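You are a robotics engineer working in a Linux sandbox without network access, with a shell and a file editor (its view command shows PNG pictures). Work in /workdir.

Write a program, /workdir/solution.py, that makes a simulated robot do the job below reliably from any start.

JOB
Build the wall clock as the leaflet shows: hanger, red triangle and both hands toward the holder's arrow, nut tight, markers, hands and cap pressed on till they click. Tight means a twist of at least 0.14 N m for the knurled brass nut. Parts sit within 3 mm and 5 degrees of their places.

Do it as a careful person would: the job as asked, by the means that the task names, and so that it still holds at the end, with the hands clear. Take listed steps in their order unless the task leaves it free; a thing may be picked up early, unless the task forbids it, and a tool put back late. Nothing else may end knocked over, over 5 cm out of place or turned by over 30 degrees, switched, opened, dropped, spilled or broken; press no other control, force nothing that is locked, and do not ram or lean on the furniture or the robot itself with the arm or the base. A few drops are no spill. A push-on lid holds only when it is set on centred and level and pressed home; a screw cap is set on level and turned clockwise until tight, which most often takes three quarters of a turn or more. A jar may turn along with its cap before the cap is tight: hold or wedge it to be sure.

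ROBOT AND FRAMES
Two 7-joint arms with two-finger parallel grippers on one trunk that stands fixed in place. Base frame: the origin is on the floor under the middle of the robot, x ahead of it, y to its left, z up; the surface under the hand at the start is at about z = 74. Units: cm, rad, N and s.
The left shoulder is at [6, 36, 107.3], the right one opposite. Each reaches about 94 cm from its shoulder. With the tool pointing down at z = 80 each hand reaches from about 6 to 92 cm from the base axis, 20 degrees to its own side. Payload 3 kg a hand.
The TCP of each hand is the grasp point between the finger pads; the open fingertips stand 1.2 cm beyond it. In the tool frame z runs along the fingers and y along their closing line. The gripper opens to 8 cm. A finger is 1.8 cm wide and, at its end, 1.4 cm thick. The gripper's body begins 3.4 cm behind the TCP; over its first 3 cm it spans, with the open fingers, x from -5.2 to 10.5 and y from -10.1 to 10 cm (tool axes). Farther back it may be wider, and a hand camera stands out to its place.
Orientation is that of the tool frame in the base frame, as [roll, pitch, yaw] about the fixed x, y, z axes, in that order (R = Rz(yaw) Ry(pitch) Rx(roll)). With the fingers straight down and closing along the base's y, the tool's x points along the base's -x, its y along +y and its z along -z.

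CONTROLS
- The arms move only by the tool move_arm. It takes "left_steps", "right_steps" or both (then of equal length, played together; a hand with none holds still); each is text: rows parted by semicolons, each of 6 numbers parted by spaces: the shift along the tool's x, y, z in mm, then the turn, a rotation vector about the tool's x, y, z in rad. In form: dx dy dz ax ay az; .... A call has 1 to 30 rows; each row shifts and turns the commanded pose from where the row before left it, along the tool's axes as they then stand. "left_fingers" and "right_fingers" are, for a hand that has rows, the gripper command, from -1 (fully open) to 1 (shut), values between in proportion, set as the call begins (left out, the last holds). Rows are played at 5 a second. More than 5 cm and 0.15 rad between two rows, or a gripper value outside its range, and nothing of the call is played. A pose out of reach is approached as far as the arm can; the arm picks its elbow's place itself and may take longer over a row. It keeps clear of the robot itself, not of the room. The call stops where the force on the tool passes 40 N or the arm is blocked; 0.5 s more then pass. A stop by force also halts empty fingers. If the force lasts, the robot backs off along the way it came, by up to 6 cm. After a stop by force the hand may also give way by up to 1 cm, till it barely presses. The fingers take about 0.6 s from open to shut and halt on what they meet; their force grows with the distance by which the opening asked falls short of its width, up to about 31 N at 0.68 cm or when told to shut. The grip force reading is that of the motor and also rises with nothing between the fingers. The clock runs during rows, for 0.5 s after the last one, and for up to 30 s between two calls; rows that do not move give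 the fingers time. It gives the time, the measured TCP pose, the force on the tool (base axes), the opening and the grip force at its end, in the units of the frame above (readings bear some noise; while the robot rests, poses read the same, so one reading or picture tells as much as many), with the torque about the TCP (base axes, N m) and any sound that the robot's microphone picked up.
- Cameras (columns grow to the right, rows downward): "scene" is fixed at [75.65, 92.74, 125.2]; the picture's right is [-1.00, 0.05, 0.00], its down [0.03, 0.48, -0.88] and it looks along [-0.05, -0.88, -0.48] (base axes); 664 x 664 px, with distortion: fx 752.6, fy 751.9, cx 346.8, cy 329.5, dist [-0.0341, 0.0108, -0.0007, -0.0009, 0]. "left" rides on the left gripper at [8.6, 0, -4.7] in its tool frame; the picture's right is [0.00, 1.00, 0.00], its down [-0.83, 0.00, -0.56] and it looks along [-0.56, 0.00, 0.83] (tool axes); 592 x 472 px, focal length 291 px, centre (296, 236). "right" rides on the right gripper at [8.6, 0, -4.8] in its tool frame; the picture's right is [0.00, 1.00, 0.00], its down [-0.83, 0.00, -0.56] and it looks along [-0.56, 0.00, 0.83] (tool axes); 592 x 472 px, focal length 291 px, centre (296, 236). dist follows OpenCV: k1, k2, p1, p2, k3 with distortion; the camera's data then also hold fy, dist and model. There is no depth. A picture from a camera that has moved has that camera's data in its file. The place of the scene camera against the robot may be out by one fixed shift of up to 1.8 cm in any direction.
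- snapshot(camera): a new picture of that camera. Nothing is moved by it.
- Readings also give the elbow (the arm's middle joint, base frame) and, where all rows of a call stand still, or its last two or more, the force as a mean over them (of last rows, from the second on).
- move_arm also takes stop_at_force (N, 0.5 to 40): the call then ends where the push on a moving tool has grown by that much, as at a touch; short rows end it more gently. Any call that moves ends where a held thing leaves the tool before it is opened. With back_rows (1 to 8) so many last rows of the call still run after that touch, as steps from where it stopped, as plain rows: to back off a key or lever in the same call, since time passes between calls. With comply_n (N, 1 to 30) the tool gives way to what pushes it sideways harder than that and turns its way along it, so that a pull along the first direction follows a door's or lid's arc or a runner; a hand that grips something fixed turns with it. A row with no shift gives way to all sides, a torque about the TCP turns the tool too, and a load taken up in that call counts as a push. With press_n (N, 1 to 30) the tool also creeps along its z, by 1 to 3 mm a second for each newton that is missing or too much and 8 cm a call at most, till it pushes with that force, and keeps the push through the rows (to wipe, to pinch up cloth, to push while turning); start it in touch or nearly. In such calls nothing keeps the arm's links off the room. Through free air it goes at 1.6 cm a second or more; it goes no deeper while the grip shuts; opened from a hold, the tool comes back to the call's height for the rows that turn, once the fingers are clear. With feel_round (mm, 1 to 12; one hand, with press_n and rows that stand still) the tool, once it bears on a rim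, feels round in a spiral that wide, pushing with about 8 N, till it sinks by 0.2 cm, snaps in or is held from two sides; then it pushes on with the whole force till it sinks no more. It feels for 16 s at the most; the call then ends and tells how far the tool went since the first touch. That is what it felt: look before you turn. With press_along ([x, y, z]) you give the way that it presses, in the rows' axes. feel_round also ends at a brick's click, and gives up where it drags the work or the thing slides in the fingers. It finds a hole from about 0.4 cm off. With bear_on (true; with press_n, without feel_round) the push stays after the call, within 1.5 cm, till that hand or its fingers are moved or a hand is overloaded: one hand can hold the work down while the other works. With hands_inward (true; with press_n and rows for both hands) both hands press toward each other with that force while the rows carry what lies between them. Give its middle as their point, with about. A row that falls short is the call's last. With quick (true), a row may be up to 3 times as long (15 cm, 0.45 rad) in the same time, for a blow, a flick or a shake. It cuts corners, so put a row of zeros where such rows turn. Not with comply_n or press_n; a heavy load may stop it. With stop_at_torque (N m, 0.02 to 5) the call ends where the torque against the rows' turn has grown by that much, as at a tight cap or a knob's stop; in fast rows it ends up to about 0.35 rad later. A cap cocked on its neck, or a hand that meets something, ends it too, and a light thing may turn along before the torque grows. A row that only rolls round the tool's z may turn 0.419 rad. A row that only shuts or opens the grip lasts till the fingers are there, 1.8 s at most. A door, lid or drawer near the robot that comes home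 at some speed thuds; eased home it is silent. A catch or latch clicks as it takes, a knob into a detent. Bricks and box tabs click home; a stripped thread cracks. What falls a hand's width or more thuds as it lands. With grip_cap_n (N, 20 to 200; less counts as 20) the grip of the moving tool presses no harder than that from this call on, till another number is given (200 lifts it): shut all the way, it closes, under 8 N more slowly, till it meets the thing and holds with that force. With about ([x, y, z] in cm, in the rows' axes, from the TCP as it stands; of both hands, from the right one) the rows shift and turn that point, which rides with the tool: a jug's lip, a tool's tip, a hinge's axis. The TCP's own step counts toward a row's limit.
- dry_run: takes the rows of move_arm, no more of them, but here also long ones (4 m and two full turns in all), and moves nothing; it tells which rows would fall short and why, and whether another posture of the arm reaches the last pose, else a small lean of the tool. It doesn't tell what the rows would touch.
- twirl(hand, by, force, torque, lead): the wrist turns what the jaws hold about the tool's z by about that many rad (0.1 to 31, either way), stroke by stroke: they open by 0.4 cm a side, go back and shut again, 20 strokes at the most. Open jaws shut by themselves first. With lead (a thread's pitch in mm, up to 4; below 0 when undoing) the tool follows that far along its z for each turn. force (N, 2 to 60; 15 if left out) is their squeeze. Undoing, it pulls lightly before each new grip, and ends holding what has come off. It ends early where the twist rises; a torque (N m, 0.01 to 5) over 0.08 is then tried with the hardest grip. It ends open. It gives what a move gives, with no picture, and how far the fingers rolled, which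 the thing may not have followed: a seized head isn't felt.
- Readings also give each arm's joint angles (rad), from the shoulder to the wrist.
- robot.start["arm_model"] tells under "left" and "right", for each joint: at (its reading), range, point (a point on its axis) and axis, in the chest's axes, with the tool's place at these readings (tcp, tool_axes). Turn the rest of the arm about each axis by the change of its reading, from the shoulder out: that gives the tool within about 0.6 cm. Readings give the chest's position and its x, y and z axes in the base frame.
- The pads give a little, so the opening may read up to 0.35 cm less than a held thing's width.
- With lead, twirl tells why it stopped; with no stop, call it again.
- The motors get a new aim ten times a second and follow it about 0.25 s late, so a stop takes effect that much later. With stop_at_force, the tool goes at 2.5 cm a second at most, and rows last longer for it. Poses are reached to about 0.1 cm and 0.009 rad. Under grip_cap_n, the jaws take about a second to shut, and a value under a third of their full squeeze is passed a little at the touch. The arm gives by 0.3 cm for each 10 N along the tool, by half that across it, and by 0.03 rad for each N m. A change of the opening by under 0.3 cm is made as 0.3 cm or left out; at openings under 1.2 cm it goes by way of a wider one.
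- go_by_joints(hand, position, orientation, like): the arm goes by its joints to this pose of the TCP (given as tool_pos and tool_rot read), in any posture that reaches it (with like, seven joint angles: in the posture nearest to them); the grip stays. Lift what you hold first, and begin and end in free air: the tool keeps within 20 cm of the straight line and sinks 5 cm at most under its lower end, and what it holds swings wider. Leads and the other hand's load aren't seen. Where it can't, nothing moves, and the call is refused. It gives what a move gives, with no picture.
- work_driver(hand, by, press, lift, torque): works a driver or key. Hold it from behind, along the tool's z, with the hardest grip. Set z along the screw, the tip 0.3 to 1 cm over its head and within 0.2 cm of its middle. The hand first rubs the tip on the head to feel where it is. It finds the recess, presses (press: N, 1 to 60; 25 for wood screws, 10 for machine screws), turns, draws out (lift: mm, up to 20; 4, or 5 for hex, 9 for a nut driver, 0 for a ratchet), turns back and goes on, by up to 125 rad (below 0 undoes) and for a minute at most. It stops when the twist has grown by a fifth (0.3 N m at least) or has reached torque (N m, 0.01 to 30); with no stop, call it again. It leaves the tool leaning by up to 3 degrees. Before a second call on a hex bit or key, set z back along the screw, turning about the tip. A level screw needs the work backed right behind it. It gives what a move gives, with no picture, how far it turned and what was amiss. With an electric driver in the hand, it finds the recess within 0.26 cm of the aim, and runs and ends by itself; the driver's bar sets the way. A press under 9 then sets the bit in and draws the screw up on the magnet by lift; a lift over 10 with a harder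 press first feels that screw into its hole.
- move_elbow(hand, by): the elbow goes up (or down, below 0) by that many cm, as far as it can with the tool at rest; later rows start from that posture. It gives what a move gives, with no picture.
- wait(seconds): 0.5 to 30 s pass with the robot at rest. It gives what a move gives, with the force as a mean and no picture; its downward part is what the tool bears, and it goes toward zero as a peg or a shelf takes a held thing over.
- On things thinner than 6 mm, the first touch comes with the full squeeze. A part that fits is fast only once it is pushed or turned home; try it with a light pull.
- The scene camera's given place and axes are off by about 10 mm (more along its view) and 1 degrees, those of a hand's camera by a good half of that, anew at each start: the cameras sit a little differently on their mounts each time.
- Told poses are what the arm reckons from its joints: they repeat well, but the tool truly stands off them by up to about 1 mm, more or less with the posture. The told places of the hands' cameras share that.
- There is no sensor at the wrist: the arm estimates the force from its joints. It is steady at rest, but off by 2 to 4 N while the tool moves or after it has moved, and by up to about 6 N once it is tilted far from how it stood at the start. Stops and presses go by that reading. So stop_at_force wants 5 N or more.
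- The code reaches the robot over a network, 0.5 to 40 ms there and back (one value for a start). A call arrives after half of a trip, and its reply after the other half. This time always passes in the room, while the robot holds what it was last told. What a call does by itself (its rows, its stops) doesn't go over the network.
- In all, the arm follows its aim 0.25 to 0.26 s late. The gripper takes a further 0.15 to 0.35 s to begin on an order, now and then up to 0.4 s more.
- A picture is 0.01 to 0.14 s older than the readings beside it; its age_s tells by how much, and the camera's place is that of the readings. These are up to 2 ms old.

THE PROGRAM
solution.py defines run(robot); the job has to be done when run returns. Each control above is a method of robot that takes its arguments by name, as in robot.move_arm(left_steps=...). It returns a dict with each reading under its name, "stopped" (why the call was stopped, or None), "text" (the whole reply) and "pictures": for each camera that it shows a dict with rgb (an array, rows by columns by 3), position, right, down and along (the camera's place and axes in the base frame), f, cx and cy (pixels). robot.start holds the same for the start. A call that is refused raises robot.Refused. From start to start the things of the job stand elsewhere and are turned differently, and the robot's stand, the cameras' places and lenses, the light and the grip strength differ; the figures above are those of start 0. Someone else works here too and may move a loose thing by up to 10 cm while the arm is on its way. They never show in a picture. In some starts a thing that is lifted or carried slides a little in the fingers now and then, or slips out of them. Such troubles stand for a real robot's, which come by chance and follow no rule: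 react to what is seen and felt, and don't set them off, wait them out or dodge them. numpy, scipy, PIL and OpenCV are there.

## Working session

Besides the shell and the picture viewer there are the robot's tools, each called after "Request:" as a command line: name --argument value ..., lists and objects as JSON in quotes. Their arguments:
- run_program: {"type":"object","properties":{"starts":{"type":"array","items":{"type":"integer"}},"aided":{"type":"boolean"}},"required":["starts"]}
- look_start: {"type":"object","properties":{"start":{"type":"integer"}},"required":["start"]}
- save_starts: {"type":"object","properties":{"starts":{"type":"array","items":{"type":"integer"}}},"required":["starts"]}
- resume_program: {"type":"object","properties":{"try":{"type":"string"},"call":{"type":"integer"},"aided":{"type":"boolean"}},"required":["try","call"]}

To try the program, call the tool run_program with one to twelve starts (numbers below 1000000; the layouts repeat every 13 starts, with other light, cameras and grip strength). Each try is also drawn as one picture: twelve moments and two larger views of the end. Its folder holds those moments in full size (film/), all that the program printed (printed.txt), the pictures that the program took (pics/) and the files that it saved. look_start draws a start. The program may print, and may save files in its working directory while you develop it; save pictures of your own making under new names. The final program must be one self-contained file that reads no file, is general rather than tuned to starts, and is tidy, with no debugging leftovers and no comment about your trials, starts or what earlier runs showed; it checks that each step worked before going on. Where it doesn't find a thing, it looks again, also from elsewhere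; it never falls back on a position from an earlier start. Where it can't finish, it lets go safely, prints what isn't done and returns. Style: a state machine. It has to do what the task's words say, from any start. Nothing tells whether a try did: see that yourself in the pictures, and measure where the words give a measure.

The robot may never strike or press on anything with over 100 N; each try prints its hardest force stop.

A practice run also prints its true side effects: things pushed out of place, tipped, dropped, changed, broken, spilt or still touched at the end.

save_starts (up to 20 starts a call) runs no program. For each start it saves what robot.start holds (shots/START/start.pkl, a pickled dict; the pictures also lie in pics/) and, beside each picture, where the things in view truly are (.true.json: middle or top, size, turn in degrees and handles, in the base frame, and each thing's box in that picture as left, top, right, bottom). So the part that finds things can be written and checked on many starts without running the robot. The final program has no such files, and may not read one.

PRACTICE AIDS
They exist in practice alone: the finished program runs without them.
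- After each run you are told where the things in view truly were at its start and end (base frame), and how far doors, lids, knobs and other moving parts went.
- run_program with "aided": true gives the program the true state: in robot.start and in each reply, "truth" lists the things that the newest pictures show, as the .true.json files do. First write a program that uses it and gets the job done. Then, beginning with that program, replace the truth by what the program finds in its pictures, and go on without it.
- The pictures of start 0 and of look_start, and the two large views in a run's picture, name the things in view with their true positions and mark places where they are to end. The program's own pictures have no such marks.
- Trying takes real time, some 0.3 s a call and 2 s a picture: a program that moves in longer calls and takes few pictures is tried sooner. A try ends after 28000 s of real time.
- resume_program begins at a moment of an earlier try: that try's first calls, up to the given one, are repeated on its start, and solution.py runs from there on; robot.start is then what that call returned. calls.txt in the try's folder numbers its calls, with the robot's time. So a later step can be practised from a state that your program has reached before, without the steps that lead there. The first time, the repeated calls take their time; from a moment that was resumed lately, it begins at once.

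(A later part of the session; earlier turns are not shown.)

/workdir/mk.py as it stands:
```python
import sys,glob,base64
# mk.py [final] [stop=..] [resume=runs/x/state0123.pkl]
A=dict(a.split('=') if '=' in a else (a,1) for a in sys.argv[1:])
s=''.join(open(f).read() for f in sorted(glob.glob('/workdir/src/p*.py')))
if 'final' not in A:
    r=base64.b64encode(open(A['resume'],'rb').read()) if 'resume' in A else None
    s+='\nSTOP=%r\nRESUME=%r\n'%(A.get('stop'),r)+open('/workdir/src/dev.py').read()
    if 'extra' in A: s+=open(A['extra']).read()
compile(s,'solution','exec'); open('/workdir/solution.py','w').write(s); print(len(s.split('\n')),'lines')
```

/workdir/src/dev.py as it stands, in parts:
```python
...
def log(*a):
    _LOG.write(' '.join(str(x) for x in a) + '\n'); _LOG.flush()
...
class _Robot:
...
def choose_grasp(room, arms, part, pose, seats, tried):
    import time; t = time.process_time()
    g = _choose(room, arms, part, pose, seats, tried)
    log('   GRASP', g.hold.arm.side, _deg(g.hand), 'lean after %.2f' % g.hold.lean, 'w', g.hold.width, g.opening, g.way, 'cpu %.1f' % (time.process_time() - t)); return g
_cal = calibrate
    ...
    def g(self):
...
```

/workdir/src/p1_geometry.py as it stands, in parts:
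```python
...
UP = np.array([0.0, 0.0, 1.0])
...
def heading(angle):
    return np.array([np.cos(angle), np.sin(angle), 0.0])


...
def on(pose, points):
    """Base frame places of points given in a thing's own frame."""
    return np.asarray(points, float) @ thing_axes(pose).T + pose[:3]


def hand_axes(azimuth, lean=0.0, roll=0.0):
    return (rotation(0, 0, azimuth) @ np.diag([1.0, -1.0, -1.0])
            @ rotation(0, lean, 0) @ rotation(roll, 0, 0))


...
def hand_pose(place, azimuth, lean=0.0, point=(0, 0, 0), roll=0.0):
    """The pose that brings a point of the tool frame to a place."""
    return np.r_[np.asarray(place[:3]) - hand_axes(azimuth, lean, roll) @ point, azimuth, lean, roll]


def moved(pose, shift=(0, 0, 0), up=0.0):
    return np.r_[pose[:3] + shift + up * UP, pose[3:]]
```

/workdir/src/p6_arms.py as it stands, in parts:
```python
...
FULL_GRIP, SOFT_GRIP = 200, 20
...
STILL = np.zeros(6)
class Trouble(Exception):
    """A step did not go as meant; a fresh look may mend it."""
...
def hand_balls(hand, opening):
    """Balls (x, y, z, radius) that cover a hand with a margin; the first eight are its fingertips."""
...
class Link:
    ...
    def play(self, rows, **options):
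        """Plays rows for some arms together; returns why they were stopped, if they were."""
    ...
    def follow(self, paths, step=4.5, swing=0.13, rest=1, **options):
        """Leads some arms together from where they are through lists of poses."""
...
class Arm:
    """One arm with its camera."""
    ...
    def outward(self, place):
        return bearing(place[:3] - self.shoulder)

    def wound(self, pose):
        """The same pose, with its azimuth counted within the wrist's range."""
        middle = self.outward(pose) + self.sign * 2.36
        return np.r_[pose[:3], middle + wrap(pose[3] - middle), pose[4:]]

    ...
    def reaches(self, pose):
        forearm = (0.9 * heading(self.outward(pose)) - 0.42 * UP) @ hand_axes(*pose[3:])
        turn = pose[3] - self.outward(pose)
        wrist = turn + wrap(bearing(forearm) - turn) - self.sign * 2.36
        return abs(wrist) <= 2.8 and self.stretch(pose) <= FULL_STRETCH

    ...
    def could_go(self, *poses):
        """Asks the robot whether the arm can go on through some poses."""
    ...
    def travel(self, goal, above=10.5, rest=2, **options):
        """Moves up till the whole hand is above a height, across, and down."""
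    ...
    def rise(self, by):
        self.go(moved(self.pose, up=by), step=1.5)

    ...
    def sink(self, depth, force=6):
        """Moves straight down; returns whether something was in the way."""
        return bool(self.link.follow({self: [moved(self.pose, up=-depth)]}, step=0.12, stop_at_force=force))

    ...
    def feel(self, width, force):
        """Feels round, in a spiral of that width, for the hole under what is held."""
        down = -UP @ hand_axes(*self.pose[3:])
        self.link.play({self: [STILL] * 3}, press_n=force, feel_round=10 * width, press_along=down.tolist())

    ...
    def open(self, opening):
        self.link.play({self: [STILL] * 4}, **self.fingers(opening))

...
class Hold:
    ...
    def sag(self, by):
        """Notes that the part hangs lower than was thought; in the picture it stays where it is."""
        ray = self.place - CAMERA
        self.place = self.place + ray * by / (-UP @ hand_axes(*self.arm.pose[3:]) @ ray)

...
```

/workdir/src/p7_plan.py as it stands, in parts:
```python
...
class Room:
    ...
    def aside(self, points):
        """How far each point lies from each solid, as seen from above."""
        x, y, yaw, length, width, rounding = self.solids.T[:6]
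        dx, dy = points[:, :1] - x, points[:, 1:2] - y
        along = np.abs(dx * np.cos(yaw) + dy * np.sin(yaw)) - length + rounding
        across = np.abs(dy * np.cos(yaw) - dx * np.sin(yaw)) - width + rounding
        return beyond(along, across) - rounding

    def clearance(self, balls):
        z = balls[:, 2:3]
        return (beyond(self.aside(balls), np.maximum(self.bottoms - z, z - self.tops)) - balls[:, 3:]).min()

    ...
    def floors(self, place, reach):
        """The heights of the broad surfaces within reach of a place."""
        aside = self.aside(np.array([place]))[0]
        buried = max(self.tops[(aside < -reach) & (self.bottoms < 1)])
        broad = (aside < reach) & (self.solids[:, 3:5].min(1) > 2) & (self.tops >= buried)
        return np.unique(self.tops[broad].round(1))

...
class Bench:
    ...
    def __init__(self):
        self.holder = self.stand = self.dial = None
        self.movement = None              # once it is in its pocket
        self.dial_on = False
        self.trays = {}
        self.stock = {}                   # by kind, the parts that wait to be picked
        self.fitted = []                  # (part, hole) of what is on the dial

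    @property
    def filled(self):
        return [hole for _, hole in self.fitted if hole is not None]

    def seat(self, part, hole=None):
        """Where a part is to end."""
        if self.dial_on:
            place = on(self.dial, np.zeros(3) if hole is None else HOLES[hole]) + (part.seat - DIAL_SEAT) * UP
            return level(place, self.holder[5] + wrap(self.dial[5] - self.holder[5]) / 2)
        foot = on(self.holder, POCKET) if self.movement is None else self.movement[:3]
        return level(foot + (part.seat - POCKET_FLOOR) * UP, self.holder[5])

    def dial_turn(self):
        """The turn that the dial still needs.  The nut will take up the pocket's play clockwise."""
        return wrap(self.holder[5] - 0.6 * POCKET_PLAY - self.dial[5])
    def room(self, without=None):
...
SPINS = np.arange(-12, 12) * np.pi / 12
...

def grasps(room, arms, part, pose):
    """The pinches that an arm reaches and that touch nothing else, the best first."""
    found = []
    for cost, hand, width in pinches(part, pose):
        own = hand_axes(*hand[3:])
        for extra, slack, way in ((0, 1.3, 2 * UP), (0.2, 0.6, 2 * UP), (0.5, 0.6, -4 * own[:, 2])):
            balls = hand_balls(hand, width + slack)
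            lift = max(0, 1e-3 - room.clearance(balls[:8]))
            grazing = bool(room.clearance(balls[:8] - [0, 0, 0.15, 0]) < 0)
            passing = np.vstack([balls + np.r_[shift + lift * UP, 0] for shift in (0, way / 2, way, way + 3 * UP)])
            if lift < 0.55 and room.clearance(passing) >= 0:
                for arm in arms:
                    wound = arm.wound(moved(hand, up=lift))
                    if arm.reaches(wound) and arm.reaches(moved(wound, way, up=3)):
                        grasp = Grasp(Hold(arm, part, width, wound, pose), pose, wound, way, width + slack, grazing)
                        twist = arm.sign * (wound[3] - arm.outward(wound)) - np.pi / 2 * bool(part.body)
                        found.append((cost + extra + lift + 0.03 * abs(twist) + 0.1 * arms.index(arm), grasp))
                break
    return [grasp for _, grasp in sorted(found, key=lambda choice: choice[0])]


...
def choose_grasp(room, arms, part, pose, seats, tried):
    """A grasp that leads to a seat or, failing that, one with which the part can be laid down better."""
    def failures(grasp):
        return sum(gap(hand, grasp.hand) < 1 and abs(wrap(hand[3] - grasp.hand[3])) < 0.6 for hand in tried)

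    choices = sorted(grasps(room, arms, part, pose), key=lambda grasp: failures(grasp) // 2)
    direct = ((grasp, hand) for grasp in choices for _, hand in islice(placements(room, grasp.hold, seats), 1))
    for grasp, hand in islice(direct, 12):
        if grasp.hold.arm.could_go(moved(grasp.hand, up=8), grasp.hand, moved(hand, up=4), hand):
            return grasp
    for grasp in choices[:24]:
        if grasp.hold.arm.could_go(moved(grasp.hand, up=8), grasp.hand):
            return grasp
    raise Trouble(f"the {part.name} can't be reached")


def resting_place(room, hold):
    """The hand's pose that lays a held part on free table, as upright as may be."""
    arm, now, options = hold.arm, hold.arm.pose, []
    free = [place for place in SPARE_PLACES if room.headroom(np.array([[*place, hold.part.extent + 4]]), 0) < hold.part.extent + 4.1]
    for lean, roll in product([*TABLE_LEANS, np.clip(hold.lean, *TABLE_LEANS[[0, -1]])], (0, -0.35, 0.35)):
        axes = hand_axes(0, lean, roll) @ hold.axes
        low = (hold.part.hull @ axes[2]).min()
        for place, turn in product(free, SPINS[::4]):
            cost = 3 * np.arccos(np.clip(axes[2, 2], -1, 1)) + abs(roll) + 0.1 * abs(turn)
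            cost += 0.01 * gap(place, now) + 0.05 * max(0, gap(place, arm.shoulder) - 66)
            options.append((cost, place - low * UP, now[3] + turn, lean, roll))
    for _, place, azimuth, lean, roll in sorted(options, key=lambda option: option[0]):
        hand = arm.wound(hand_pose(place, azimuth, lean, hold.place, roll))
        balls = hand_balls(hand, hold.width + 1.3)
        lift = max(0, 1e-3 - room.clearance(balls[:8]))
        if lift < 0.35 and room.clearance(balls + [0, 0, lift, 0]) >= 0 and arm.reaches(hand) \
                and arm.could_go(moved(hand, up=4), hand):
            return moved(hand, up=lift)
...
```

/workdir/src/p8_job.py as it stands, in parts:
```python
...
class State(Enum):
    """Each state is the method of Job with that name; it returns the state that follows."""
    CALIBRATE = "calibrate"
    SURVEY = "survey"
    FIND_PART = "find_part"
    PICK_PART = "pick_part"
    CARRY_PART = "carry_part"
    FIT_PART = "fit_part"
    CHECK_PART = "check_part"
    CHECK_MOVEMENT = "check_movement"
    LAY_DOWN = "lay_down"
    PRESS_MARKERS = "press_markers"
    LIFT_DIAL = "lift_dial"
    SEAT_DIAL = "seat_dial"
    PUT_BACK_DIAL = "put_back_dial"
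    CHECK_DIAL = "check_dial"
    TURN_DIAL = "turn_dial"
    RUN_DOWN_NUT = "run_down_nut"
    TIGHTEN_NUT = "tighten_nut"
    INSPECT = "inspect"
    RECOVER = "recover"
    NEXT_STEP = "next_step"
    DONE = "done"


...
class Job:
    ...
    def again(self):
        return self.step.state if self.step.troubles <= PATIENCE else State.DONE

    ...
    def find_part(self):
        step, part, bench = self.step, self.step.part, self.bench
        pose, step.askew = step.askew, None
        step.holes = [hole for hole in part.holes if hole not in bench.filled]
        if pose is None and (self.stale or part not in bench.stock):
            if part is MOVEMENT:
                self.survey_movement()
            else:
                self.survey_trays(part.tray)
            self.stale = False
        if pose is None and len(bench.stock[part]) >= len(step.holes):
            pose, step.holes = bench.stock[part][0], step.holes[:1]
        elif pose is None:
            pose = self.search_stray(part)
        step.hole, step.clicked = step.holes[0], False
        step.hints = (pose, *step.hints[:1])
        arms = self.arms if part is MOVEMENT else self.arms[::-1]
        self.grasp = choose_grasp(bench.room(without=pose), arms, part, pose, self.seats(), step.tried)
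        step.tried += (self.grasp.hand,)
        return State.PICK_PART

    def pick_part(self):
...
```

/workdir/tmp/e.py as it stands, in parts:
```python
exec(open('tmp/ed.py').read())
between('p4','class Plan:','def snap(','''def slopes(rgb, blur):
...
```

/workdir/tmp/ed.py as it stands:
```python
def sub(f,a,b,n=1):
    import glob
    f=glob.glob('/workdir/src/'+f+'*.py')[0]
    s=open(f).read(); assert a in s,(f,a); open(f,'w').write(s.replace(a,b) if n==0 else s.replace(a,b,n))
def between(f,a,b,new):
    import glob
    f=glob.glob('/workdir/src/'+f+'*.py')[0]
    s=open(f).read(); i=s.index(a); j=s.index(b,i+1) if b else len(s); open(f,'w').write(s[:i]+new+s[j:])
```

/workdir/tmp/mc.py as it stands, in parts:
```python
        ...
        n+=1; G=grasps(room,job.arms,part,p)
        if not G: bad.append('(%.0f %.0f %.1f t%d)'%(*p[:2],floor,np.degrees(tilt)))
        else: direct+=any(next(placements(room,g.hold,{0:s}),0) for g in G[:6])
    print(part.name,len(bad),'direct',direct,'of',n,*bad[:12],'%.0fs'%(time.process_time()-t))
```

```bash
cd /workdir && cat tmp/o1.txt; pkill -f mc.py; cat > tmp/e1.py <<'E'
exec(open('tmp/ed.py').read())
sub('p7','''            return grasp
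    raise Trouble(f"the {part.name} can't be reached")
''','''            return grasp
    return None


def choose_drag(room, arms, part, pose):
    """For a part that can't be pinched: an arm, its pose with the shut fingers on the part, and a shift into the open."""
    hull = on(pose, part.hull)
    body = hull[part.hull[:, 0] < part.radius + 0.1]
    top, floor = body[body[:, 2] > body[:, 2].max() - 0.1].mean(0), hull[:, 2].min()
    walls, options = room.tops > floor + 0.15, []
    for length, way in product((2.0, 4.0), SPINS):
        shift = length * heading(way)
        spaces = [room.aside(hull + share * shift)[:, walls].min() for share in np.linspace(0, 1, 9)]
        if min(spaces) > min(spaces[0], 0) - 0.05 and len(room.floors(top + shift, 1.0)) == 1:
            options.append((min(room.aside(body + shift)[:, walls].min(), 3) - 0.1 * length, shift))
    for _, shift in sorted(options, key=lambda option: -option[0]):
        for lean, turn, arm in product((0, 0.4, 0.8), sorted(SPINS[::2], key=abs), arms):
            hand = arm.wound(hand_pose(top + 0.4 * UP, arm.outward(top) + turn, lean, (-0.5 * bool(lean), 0, 0.8)))
            stations = [moved(hand, share * shift, up) for share in (0, 0.5, 1) for up in (0.05, 1.5, 4)]
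            if all(arm.reaches(at) and room.clearance(hand_balls(at, 0)) >= 0 for at in stations) \\
                    and arm.could_go(stations[2], hand, stations[6]):
                return arm, hand, shift
    raise Trouble(f"the {part.name} can't be reached")
''')
sub('p7','''    """A grasp that leads to a seat or, failing that, one with which the part can be laid down better."""''','''    """A grasp that leads to a seat or, failing that, one with which the part can be laid down better, if any."""''')
sub('p8','''    LAY_DOWN = "lay_down"
''','''    LAY_DOWN = "lay_down"
    DRAG_PART = "drag_part"
''')
sub('p8','''        step.tried += (self.grasp.hand,)
        return State.PICK_PART
''','''        if self.grasp is None:
            return State.DRAG_PART
        step.tried += (self.grasp.hand,)
        return State.PICK_PART

    def drag_part(self):
        """Draws a part into the open under a fingertip."""
        step, pose = self.step, self.step.hints[0]
        arm, hand, shift = choose_drag(self.bench.room(without=pose), self.arms, step.part, pose)
        arm.travel(moved(hand, up=1.5), opening=0, grip_cap_n=SOFT_GRIP)
        arm.sink(1.8, 5)
        self.link.follow({arm: [moved(arm.pose, shift)]}, step=0.25, press_n=5, press_along=arm.down)
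        arm.rise(4)
        arm.open(2)
        step.hints, step.troubles, self.stale = (moved(pose, shift), pose), step.troubles + 1, True
        return self.again()
''')
sub('p6','''        down = -UP @ hand_axes(*self.pose[3:])
        self.link.play({self: [STILL] * 3}, press_n=force, feel_round=10 * width, press_along=down.tolist())''','''        self.link.play({self: [STILL] * 3}, press_n=force, feel_round=10 * width, press_along=self.down)''')
sub('p6','''    # reach
''','''    @property
    def down(self):
        """Which way is down, in the tool's axes."""
        return (-UP @ hand_axes(*self.pose[3:])).tolist()

    # reach
''')
sub('p6','(-UP @ hand_axes(*self.arm.pose[3:]) @ ray)','(self.arm.down @ ray)')
sub('dev',"    log('   GRASP', g.hold","    if g is None: log('   GRASP none'); return g\n    log('   GRASP', g.hold")
E
python tmp/e1.py; cat > tmp/e2.py <<'E'
s=open('/workdir/tmp/mc.py').read()
s=s.replace("if not G: bad.append(","""if not G:
            Arm.could_go=lambda *a:True
            try: choose_drag(room,job.arms,part,p); dr=''
            except Trouble: dr='X'
            bad.append(dr+""")
open('/workdir/tmp/mc.py','w').write(s)
E
python tmp/e2.py; (timeout 400 python -u tmp/mc.py 50 gold nut red > tmp/o1.txt 2>&1 &) ; timeout 400 python tmp/mc.py 60 white hour minute; cat tmp/o1.txt
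```

```text
red spacer 7 direct 73 of 80 (87 2 0.0 t0) (77 3 0.0 t0) (88 -9 0.0 t0) (83 -3 0.0 t0) (81 3 0.0 t0) (86 -2 0.0 t0) (77 3 0.0 t0) 56s
nut 4 direct 38 of 80 (78 7 1.0 t90) (84 -3 0.0 t0) (78 3 0.0 t90) (80 7 1.0 t0) 71s
gold marker 4 direct 43 of 80 (83 15 1.0 t0) (69 -20 0.0 t179) (69 -26 0.0 t41) (72 -6 0.0 t179) 76s
white marker 7 direct 22 of 60 (76 25 1.0 t135) X(68 22 1.0 t0) X(74 24 1.0 t55) X(67 22 1.0 t90) X(72 24 1.0 t0) (68 26 0.0 t179) X(81 20 1.0 t90) 63s
hour hand 20 direct 22 of 60 (75 -1 0.0 t90) X(73 10 4.4 t90) X(81 7 1.0 t0) X(70 9 4.4 t90) X(79 14 4.4 t179) X(72 9 4.4 t90) (78 -3 0.0 t179) (79 -3 0.0 t90) X(70 6 1.0 t179) (72 -7 0.0 t179) X(73 9 4.4 t179) X(71 8 4.4 t179) 32s
minute hand 6 direct 26 of 60 X(74 17 4.4 t90) (72 40 0.0 t90) (78 30 0.0 t90) (77 31 0.0 t90) (75 30 0.0 t90) (74 42 0.0 t90) 30s
red spacer 4 direct 46 of 50 X(87 2 0.0 t0) (77 3 0.0 t0) X(88 -9 0.0 t0) (83 -3 0.0 t0) 36s
nut 1 direct 29 of 50 X(89 -6 0.0 t0) 48s
```

```bash
cd /workdir && cat > tmp/e1.py <<'E'
exec(open('tmp/ed.py').read())
sub('p7','''        if min(spaces) > min(spaces[0], 0) - 0.05 and len(room.floors(top + shift, 1.0)) == 1:''','''        ground = room.tops[(room.aside(np.array([top + shift]))[0] < -1) & ~walls].max()
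        if min(spaces) > min(spaces[0], 0) - 0.05 and ground > floor - 0.15:''')
sub('p7','product((0, 0.4, 0.8), sorted','product((0, 0.3, 0.55, 0.8), sorted')
E
python tmp/e1.py; (timeout 400 python -u tmp/mc.py 50 red > tmp/o1.txt 2>&1 &) ; timeout 400 python tmp/mc.py 60 hour minute; cat tmp/o1.txt;  grep -n "STATE find_part minute" runs/035_start13/log.txt | head -4; python mk.py resume=runs/035_start13/state1100.pkl
```

```text
hour hand 16 direct 21 of 60 (73 21 4.4 t90) (73 1 0.0 t90) (68 11 4.4 t179) X(83 2 0.0 t179) (70 1 0.0 t179) (71 7 4.4 t179) X(83 6 1.0 t0) (86 -5 0.8 t179) (79 -1 0.0 t179) (73 3 0.0 t179) (76 9 4.4 t90) X(73 4 1.0 t90) 30s
minute hand 11 direct 13 of 60 (72 37 0.0 t179) X(78 24 1.0 t179) (76 17 4.4 t90) (71 22 4.4 t90) (76 23 4.4 t90) (80 21 4.4 t90) (78 32 0.0 t90) (71 27 0.0 t179) X(75 24 1.0 t90) (73 18 4.4 t90) (76 33 0.0 t90) 22s
red spacer 4 direct 46 of 50 X(87 2 0.0 t0) (77 3 0.0 t0) X(88 -9 0.0 t0) (83 -3 0.0 t0) 35s
1963:STATE find_part minute hand call 1054 t 1912.8
2002:STATE find_part minute hand call 1072 t 1944.0
2059:STATE find_part minute hand call 1100 t 1998.0
2136:STATE find_part minute hand call 1141 t 2066.1
2263 lines
```

```bash
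cd /workdir && cat > tmp/e1.py <<'E'
exec(open('tmp/ed.py').read())
sub('p7','product((2.0, 4.0), SPINS):\n        shift','product((2.0, 4.0, 7.0), SPINS[::2]):\n        shift')
sub('p7','''            options.append((min(room.aside(body + shift)[:, walls].min(), 3) - 0.1 * length, shift))''','''            pinchable = bool(grasps(room, arms, part, moved(pose, shift), 1))
            options.append((min(room.aside(body + shift)[:, walls].min(), 3) - 0.1 * length + 5 * pinchable, shift))''')
sub('p7','def grasps(room, arms, part, pose):','def grasps(room, arms, part, pose, enough=np.inf):')
sub('p7','''                break
    return [grasp for''','''                break
        if len(found) >= enough:
            break
    return [grasp for''')
E
python tmp/e1.py;  python mk.py resume=runs/035_start13/state1100.pkl
```

```text
2266 lines
```

Request:
resume_program --try "035_start13" --call 1100 --aided true

```text
start 13: the program ran to its end; ended at 2163 s after 89 calls; force stops 0; side effects: none; picture: runs/036_start13/film.png
truly, at the start (base frame, cm): clock movement middle [80.4, 40.3, 77.4], turned -22.0 degrees; red rubber spacer middle [83.4, -7.6, 75.8], turned -92.0 degrees; blue resin dial middle [63.3, 42.1, 80.5], turned -84.0 degrees; steel washer middle [83.3, -13.6, 75.7], turned -92.0 degrees; knurled brass nut middle [83.1, -19.6, 75.2], turned -92.0 degrees; large gold marker middle [64.7, -4.8, 75.6], turned -100.0 degrees; large gold marker middle [63.9, -9.0, 75.6], turned -100.0 degrees; large gold marker middle [69.0, -5.6, 75.6], turned -100.0 degrees; large gold marker middle [68.2, -9.8, 75.6], turned -100.0 degrees; small white marker middle [63.1, -13.1, 75.6], turned -100.0 degrees; small white marker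 middle [62.4, -17.2, 75.6], turned -100.0 degrees; small white marker middle [61.6, -21.4, 75.6], turned -100.0 degrees; small white marker middle [60.9, -25.5, 75.6], turned -100.0 degrees; small white marker middle [67.5, -13.9, 75.6], turned -100.0 degrees; small white marker middle [66.7, -18.0, 75.6], turned -100.0 degrees; small white marker middle [65.9, -22.2, 75.6], turned -100.0 degrees
truly, at the end (base frame, cm): blue resin dial middle [73.1, 15.0, 77.8], turned -91.0 degrees; knurled brass nut middle [73.1, 15.1, 78.9], turned -86.0 degrees; large gold marker middle [73.0, 7.2, 78.5], turned -150.0 degrees; large gold marker middle [73.3, 22.8, 78.5], turned -70.0 degrees; large gold marker middle [80.9, 14.9, 78.5], turned -74.0 degrees; large gold marker middle [65.3, 15.2, 78.5], turned -77.0 degrees; small white marker middle [69.1, 8.4, 78.5], turned -62.0 degrees; small white marker middle [66.3, 11.3, 78.5], turned 168.0 degrees; small white marker middle [77.2, 21.7, 78.5], turned -68.0 degrees; small white marker middle [69.4, 21.9, 78.5], turned -61.0 degrees; small white marker middle [66.5, 19.1, 78.5], turned -134.0 degrees; small white marker middle [80.0, 18.8, 78.5], turned -73.0 degrees; small white marker middle [79.8, 11.0, 78.5], turned -79.0 degrees; small white marker middle [76.9, 8.2, 78.5], turned -72.0 degrees; short hour hand middle [74.9, 15.0, 79.8], turned -93.0 degrees; long minute hand middle [75.9, 15.1, 80.7], turned -91.0 degrees
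the clock is built
```

```bash
cd /workdir && grep "STATE\|PRINT\|MEAS\|GRASP\|MOVED\|HEARD\|STOP\|find_on_seat\|joints\|REFUSED\| Q " runs/036_start13/log.txt | cut -c1-170
```

```text
STATE find_part minute hand call 1100 t 1998.0
   #1102 go_by_joints (None, 'right', array([ 0.4, -0. ,  0. ,  2.2, -0.6,  0.5, -2.2]))
   MOVED clock movement [74.3, 15.1, 78.3] -90.0 0
   MOVED red rubber spacer [73.1, 15.1, 77.1] -75.0 0
   MOVED blue resin dial [73.1, 15.0, 77.8] -91.0 0
   MOVED steel washer [73.1, 15.0, 78.4] -70.0 0
   MOVED knurled brass nut [73.1, 15.1, 78.9] -86.0 0
   MOVED large gold marker [73.0, 7.2, 78.5] -149.0 0
   MOVED large gold marker [73.2, 22.8, 78.5] -69.0 0
   MOVED large gold marker [80.9, 14.9, 78.5] -74.0 0
   MOVED large gold marker [65.3, 15.1, 78.5] -77.0 0
   MOVED small white marker [69.1, 8.3, 78.5] -62.0 0
   MOVED small white marker [66.3, 11.2, 78.5] 168.0 0
   MOVED small white marker [77.1, 21.7, 78.5] -68.0 0
   MOVED small white marker [69.3, 21.8, 78.5] -61.0 0
   MOVED small white marker [66.4, 19.0, 78.5] -134.0 0
   MOVED small white marker [79.9, 18.8, 78.5] -73.0 0
   MOVED small white marker [79.8, 11.0, 78.5] -79.0 0
   #1105 go_by_joints (None, 'right', array([-0.5,  0.3,  0. ,  1.9, -0. ,  0.9, -3.1]))
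   MEAS [281, 282] [  78.08   39.04    0.8    51.18 -172.51 -164.3 ] d [-0.01 -0.02  0.    0.    0.   -0.83] 0.84 
   MEAS [281, 282] [78.08 39.05  0.    0.    0.   16.76] d [-0.01 -0.01  0.    0.    0.    0.71] 0.79 
   MEAS [281, 282] [77.98 39.53  0.7  86.93 23.29 14.23] d [-0.01  0.    0.    0.    0.   -0.77] 0.54 
   GRASP left [ 77.84  38.97   1.38 197.35 -27.54  -0.  ] lean after 2.66 w 1.4 2.7 [0. 0. 2.] cpu 0.1
STATE pick_part minute hand call 1113 t 2022.2
STATE carry_part minute hand call 1121 t 2038.3
STATE lay_down minute hand call 1121 t 2038.3
STATE find_part minute hand call 1126 t 2049.3
   MEAS [286, 287] [73.55 34.61  0.    0.    0.   36.36] d [0.02 0.03 0.   0.   0.   0.27] 0.96 
   MEAS [286, 287] [  73.55   34.61    0.8   107.23 -144.5  -143.71] d [ 0.02  0.03  0.    0.    0.   -0.28] 0.81 
   MEAS [286, 287] [73.56 34.59  0.1  -3.51 -2.75 36.89] d [-0.3   0.24 -0.6  67.9  52.04 -0.61] 0.96 
   GRASP left [73.55 34.61  1.52 81.36 20.05 -0.  ] lean after 0.35 w 1.4 2.7 [0. 0. 2.] cpu 0.8
STATE pick_part minute hand call 1134 t 2068.6
STATE carry_part minute hand call 1141 t 2082.0
   MEAS [290] [73.29 15.08  9.61  0.2   0.04 -0.31] d [ 0.02 -0.    0.    0.    0.    0.04] 0.86 T spacer [73.1, 15.1, 77.1] -75.0 0
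   MEAS [291] [73.13 15.02  8.18  0.2   0.04 -0.21] d [-0.  -0.   0.   0.   0.   0.1] 0.90 T dial [73.1, 15.0, 77.8] -91.0 0
STATE fit_part minute hand call 1147 t 2089.3
   #1148 l 15 [73.15 14.95  9.08] F [ 0.  -0.4  1.3] tz 0.01 op 1.29 34.3 stop_at_force=6 STOP stopped in row 7 (left hand): the force on the tool changed by as much as w
   #1149 l 3 [73.02 15.06  7.83] F [-0.2  2.1  2.6] tz 0.0 op 1.29 33.5 press_n=8 feel_round=2.5 STOP stopped in row 3 (left hand): it sank and bears again, or is held fr
   MEAS [292] [73.06 15.1   6.4  -0.5  -0.34 -0.21] d [0.01 0.05 0.   0.   0.   0.05] 0.86 T spacer [73.1, 15.1, 77.1] -76.0 0
   #1154 l 3 [73.05 15.05  7.69] F [-7.1  6.2 16.2] tz 0.05 op 1.29 34.4 HEARD snap
STATE check_part minute hand call 1158 t 2106.5
   SCAN find_on_seat [293] [73.11 15.09  6.33  0.    0.   -0.55] 0.80 T nut [73.1, 15.1, 78.9] -86.0 0
   FIT find_on_seat [293] [73.11 15.09  6.39 -0.09  0.66 -0.75] d [ 0.01  0.    0.07 -0.09  0.66 -0.2 ] 0.94 T nut [73.1, 15.1, 78.9] -86.0 0
STATE find_part cap call 1159 t 2106.5
   GRASP right [ 82.92 -25.72   2.4   13.35  20.05  -0.  ] lean after 0.35 w 1.3 2.6 [0. 0. 2.] cpu 0.8
STATE pick_part cap call 1161 t 2111.8
STATE carry_part cap call 1168 t 2123.7
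   MEAS [296] [ 73.    15.     9.78   0.16  -0.02 -67.66] d [-0.08  0.08  0.    0.    0.    0.  ] 1.00 T dial [73.1, 15.0, 77.8] -91.0 0
   MEAS [297] [ 73.2   15.03   8.13   0.16  -0.02 -67.66] d [-0.01 -0.    0.    0.    0.    0.  ] 1.00 T spacer [73.2, 15.1, 77.1] -76.0 0
STATE fit_part cap call 1174 t 2133.0
   #1178 r 3 [72.98 15.02  8.72] F [-4.4 -6.2 13.9] tz 0.12 op 1.17 34.2 HEARD snap
STATE check_part cap call 1182 t 2144.1
   SCAN find_on_seat [298] [73.1  15.13  7.34  0.    0.   -0.6 ] 0.70 T nut [73.1, 15.1, 78.9] -86.0 0
   FIT find_on_seat [298] [73.12 15.14  7.33  0.78  0.09 -0.6 ] d [ 0.02  0.01 -0.01  0.78  0.09  0.  ] 0.95 T nut [73.1, 15.1, 78.9] -86.0 0
STATE inspect last inspection call 1183 t 2144.1
   SCAN find_on_seat [299, 300] [73.03  7.24  4.43  0.    0.   -0.55] 0.63 T marker [73.0, 7.2, 78.5] -150.0 0
   FIT find_on_seat [299, 300] [73.02  7.25  4.42 -0.06  0.24 -0.55] d [-0.01  0.   -0.01 -0.06  0.24  0.  ] 0.73 T marker [73.0, 7.2, 78.5] -150.0 0
   SCAN find_on_seat [299, 300] [80.98 14.89  4.42  0.    0.   -0.55] 0.63 T marker [80.9, 14.9, 78.5] -74.0 0
   FIT find_on_seat [299, 300] [80.98 14.9   4.43 -0.33 -0.25 -0.55] d [ 0.    0.01  0.01 -0.33 -0.25  0.  ] 0.71 T marker [80.9, 14.9, 78.5] -74.0 0
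   SCAN find_on_seat [299, 300] [73.33 22.84  4.42  0.    0.   -0.55] 0.66 T marker [73.3, 22.8, 78.5] -70.0 0
   FIT find_on_seat [299, 300] [73.33 22.85  4.42 -0.4  -0.57 -0.55] d [ 0.    0.01 -0.   -0.4  -0.57  0.  ] 0.79 T marker [73.3, 22.8, 78.5] -70.0 0
   SCAN find_on_seat [299, 300] [65.38 15.19  4.42  0.    0.   -0.55] 0.64 T marker [65.3, 15.2, 78.5] -77.0 0
   FIT find_on_seat [299, 300] [65.38 15.2   4.42 -0.45 -0.31 -0.55] d [-0.    0.01 -0.   -0.45 -0.31  0.  ] 0.73 T marker [65.3, 15.2, 78.5] -77.0 0
   SCAN find_on_seat [299, 300] [69.15  8.36  4.43  0.    0.   -0.55] 0.57 T marker [69.1, 8.4, 78.5] -62.0 0
   FIT find_on_seat [299, 300] [69.14  8.37  4.43  0.06 -0.12 -0.55] d [-0.01  0.   -0.    0.06 -0.12  0.  ] 0.73 T marker [69.1, 8.4, 78.5] -62.0 0
   SCAN find_on_seat [299, 300] [66.5  19.07  4.42  0.    0.   -0.55] 0.61 T marker [66.5, 19.1, 78.5] -134.0 0
   FIT find_on_seat [299, 300] [66.49 19.07  4.43 -0.56 -0.12 -0.55] d [-0.01  0.    0.01 -0.56 -0.12  0.  ] 0.84 T marker [66.5, 19.1, 78.5] -134.0 0
   SCAN find_on_seat [299, 300] [66.35 11.27  4.43  0.    0.   -0.55] 0.63 T marker [66.3, 11.3, 78.5] 168.0 0
   FIT find_on_seat [299, 300] [66.33 11.27  4.44 -0.66  0.33 -0.55] d [-0.02 -0.    0.01 -0.66  0.33  0.  ] 0.81 T marker [66.3, 11.3, 78.5] 168.0 0
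   SCAN find_on_seat [299, 300] [80.01 18.81  4.42  0.    0.   -0.55] 0.49 T marker [80.0, 18.8, 78.5] -73.0 0
   FIT find_on_seat [299, 300] [80.   18.82  4.42 -0.66  0.01 -0.55] d [-0.01  0.01  0.   -0.66  0.01  0.  ] 0.76 T marker [80.0, 18.8, 78.5] -73.0 0
   SCAN find_on_seat [299, 300] [77.21 21.72  4.42  0.    0.   -0.55] 0.53 T marker [77.2, 21.7, 78.5] -68.0 0
   FIT find_on_seat [299, 300] [77.21 21.71  4.43 -0.93 -0.17 -0.55] d [-0.   -0.01  0.01 -0.93 -0.17  0.  ] 0.77 T marker [77.2, 21.7, 78.5] -68.0 0
   SCAN find_on_seat [299, 300] [79.86 11.01  4.43  0.    0.   -0.55] 0.53 T marker [79.8, 11.0, 78.5] -79.0 0
   FIT find_on_seat [299, 300] [79.84 11.02  4.45  0.16  0.6  -0.55] d [-0.01  0.01  0.02  0.16  0.6   0.  ] 0.79 T marker [79.8, 11.0, 78.5] -79.0 0
   SCAN find_on_seat [299, 300] [69.41 21.87  4.42  0.    0.   -0.55] 0.57 T marker [69.4, 21.9, 78.5] -61.0 0
   FIT find_on_seat [299, 300] [69.41 21.89  4.45  0.29  0.17 -0.55] d [-0.    0.02  0.02  0.29  0.17  0.  ] 0.78 T marker [69.4, 21.9, 78.5] -61.0 0
   SCAN find_on_seat [299, 300] [76.95  8.21  4.43  0.    0.   -0.55] 0.61 
   FIT find_on_seat [299, 300] [76.94  8.23  4.41  1.02 -0.1  -0.55] d [-0.    0.01 -0.02  1.02 -0.1   0.  ] 0.81 
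   SCAN find_on_seat [299, 300] [73.03 15.11  6.31  0.    0.   -0.55] 0.26 T nut [73.1, 15.1, 78.9] -86.0 0
   FIT find_on_seat [299, 300] [73.07 15.12  6.34  1.47 -0.52 -0.72] d [ 0.04  0.01  0.03  1.47 -0.52 -0.17] 0.66 T nut [73.1, 15.1, 78.9] -86.0 0
   SCAN find_on_seat [299, 300] [73.11 15.11  7.31  0.    0.   -0.55] 0.80 T nut [73.1, 15.1, 78.9] -86.0 0
   FIT find_on_seat [299, 300] [73.13 15.11  7.26  0.18 -0.64 -0.55] d [ 0.02  0.   -0.06  0.18 -0.64  0.  ] 1.00 T nut [73.1, 15.1, 78.9] -86.0 0
PRINT the clock is built
```

```bash
cd /workdir; ls; wc -l src/*; cat mk.py; cat src/dev.py
```

```text
mk.py
pics
runs
shots
solution.py
src
src_old
start0
tmp
   130 src/dev.py
    93 src/p1_geometry.py
    91 src/p2_shapes.py
   153 src/p3_kit.py
   296 src/p4_vision.py
   178 src/p5_find.py
   397 src/p6_arms.py
   318 src/p7_plan.py
   606 src/p8_job.py
  2262 total
import sys,glob,base64
# mk.py [final] [stop=..] [resume=runs/x/state0123.pkl]
A=dict(a.split('=') if '=' in a else (a,1) for a in sys.argv[1:])
s=''.join(open(f).read() for f in sorted(glob.glob('/workdir/src/p*.py')))
if 'final' not in A:
    r=base64.b64encode(open(A['resume'],'rb').read()) if 'resume' in A else None
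    s+='\nSTOP=%r\nRESUME=%r\n'%(A.get('stop'),r)+open('/workdir/src/dev.py').read()
    if 'extra' in A: s+=open(A['extra']).read()
compile(s,'solution','exec'); open('/workdir/solution.py','w').write(s); print(len(s.split('\n')),'lines')


# ============================================================ development harness
import pickle, base64, traceback, sys
np.set_printoptions(precision=2, suppress=True, linewidth=200)
_LOG = open('log.txt', 'w')
_N = {'calls': 0, 'pics': 0, 'truth': None}
_print = print
_SEEN = {}
VERBOSE = False
def HOOK(job, name): return None
def log(*a):
    _LOG.write(' '.join(str(x) for x in a) + '\n'); _LOG.flush()
def print(*a):
    log('PRINT', *a); _print(*[str(x)[:150] for x in a])
def _deg(p): return np.r_[p[:3], np.degrees(p[3:])]
class _Robot:
    def __init__(s, r): s.r = r; s.start = r.start; s.Refused = r.Refused; s.last = r.start
    def move_arm(s, **k):
        r = s.r.move_arm(**k); _N['calls'] += 1; s.last = r
        o = {a: (np.round(b, 2) if not isinstance(b, str) else b) for a, b in k.items() if not a.endswith('steps') and a != 'press_along'}
        for h in ('left', 'right'):
            if h + '_steps' in k:
                log('   #%d' % _N['calls'], h[0], k[h + '_steps'].count(';') + 1, np.array(r[h + '_tool_pos']) - 74 * UP, 'F', np.array(r[h + '_wrist_force']), 'tz', r[h + '_wrist_torque'][2], 'op', r[h + '_opening'], r[h + '_grasp_force'],
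                    *['%s=%s' % (a.replace('_fingers', ''), b) for a, b in o.items()], *(['STOP ' + r['stopped'][:130]] if r['stopped'] else []), *(['HEARD ' + str(r['heard'])] if r.get('heard') else []),
                    *[str(v) for a, v in r.items() if 'first touch' in a], *(['Q', np.round(r[h + '_joint angles'], 1)] if abs(r[h + '_joint angles'][2]) > 1 or 'short' in r['text'] else []), *['SHORT ' + l[:110] for l in r['text'].split('\n') if 'short' in l][:1])
        return r
    def snapshot(s, **k):
        r = s.r.snapshot(**k); _N['calls'] += 1; _N['truth'] = r.get('truth'); return r
    def __getattr__(s, n):
        def f(**k):
            _N['calls'] += 1
            try: r = getattr(s.r, n)(**k)
            except s.Refused as e: log('   REFUSED', n, str(e)[:200]); raise
            log('   #%d' % _N['calls'], n, r['text'][:170] if n == 'dry_run' else (r['stopped'], k['hand'], np.round(r[k['hand'] + '_joint angles'], 1))); return r
        return f
_follow = Link.follow
def follow(self, paths, *a, **k):
    r = _follow(self, paths, *a, **k)
    if len(paths) == 1 and k.get('step', 9) < 0.9:
        for arm, ps in paths.items(): log('      err', _deg(arm.pose - ps[-1]))
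    return r
Link.follow = follow
_look = Arm.look
def look(self):
    v = _look(self); _N['pics'] += 1; v.n = _N['pics']
    d = dict(v.__dict__); d['rgb'] = np.round(v.rgb * v.white).astype(np.uint8); d['truth'] = _N['truth']; d.pop('free')
    ok, d['rgb'] = cv2.imencode('.png', d['rgb'][..., ::-1])
    pickle.dump(d, open('v%03d.pkl' % v.n, 'wb'))
    log('   LOOK v%03d' % v.n, self.side, _deg(v.hand))
    for t in _N['truth'] or []:
        L = _SEEN.setdefault(t['name'], [])
        if not any(np.linalg.norm(np.subtract(c, t['centre'])) < 0.6 for c in L):
            if v.n > 23 or L and 'marker' not in t['name']: log('   MOVED', t['name'], t['centre'], t['yaw'], t['tilt'])
            L.append(t['centre'])
    return v
Arm.look = look
_fit = fit
_FITS = []
def fit(views, shape, pose, spread, *a, **k):
    p, s = _fit(views, shape, pose, spread, *a, **k)
    who = sys._getframe(1).f_code.co_name
    _FITS.append(([v.n for v in views], who, shape.__dict__, p))
    t = ''
    if _N['truth']:
        T = min(_N['truth'], key=lambda t: gap(t['centre'], p))
        if gap(T['centre'], p) < 1.5: t = 'T %s %s %s %s' % (T['name'].split()[-1], T['centre'], T['yaw'], T['tilt'])
    if who != 'measure':
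        log('   FIT', who, [v.n for v in views], _deg(p), 'd', _deg(p - pose), '%.2f' % s, t)
    return p, s
def _T(p):
    if not _N['truth']: return ''
    T = min(_N['truth'], key=lambda t: gap(t['centre'], p))
    return 'T %s %s %s %s' % (T['name'].split()[-1], T['centre'], T['yaw'], T['tilt']) if gap(T['centre'], p) < 2.5 else ''
_measure = measure
def measure(views, part, pose):
    p, s = _measure(views, part, pose); log('   MEAS', [v.n for v in views], _deg(p), 'd', _deg(p - pose), '%.2f' % s, _T(p)); return p, s
_scan = scan
def scan(views, part, poses, radius):
    p, s = _scan(views, part, poses, radius); who = sys._getframe(1).f_code.co_name
    if who != 'find_stock' and (radius < 3 or s > 0.15): log('   SCAN', who, [v.n for v in views], _deg(p), '%.2f' % s, _T(p))
    return p, s
_choose = choose_grasp
def choose_grasp(room, arms, part, pose, seats, tried):
    import time; t = time.process_time()
    g = _choose(room, arms, part, pose, seats, tried)
    if g is None: log('   GRASP none'); return g
    log('   GRASP', g.hold.arm.side, _deg(g.hand), 'lean after %.2f' % g.hold.lean, 'w', g.hold.width, g.opening, g.way, 'cpu %.1f' % (time.process_time() - t)); return g
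_cal = calibrate
def calibrate(*a):
    m, h, s = _cal(*a); log('   CAL', _deg(m), _deg(h), '%.2f' % s); return m, h, s
def _wrap(name):
    f = getattr(Job, name)
    def g(self):
        log('STATE', name, self.step.name, 'call', _N['calls'], 't', self.link.reply['t'])
        r, rep = self.link.robot, self.link.reply
        self.link.robot = None; self.link.reply = {k: v for k, v in rep.items() if k not in ('pictures', 'truth', 'arm_model')}
        import io
        class P(pickle.Pickler):
            def persistent_id(s, o):
                if isinstance(o, (Part, Tray)): return ('part', o.name)
                if isinstance(o, State): return ('state', o.name)
                if isinstance(o, type) and o.__name__ in ('Job', 'Arm', 'Link', 'Hold', 'Step', 'Bench', 'Cradle', 'Grasp'): return ('cls', o.__name__)
        b = io.BytesIO()
        try:
            P(b).dump((name, dict(_N, truth=None), self)); open('state%04d.pkl' % _N['calls'], 'wb').write(b.getvalue())
        except Exception as e: log('nopickle', e)
        self.link.robot, self.link.reply = r, rep
        if STOP and STOP in name + ' ' + self.step.name: return State.DONE
        return HOOK(self, name) or f(self)
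    setattr(Job, name, g)
for _s in State:
    if _s.value not in ('done', 'next_step'): _wrap(_s.value)
def run(robot):
    import io
    r = _Robot(robot)
    try:
        if RESUME:
            class U(pickle.Unpickler):
                def persistent_load(s, i):
                    if i[0] == 'part': return [p for p in globals().values() if isinstance(p, (Part, Tray)) and p.name == i[1]][0]
                    return State[i[1]] if i[0] == 'state' else globals()[i[1]]
            name, n, job = U(io.BytesIO(base64.b64decode(RESUME))).load()
            _N.update(n); fresh = Job(r)
            for k, v in fresh.__dict__.items(): job.__dict__.setdefault(k, v)
            job.link.robot = r; job.run(State(name))
        else: Job(r).run()
    except Exception:
        log(traceback.format_exc()); _print(traceback.format_exc()[-600:])
    pickle.dump(_FITS, open('fits.pkl', 'wb'))
```

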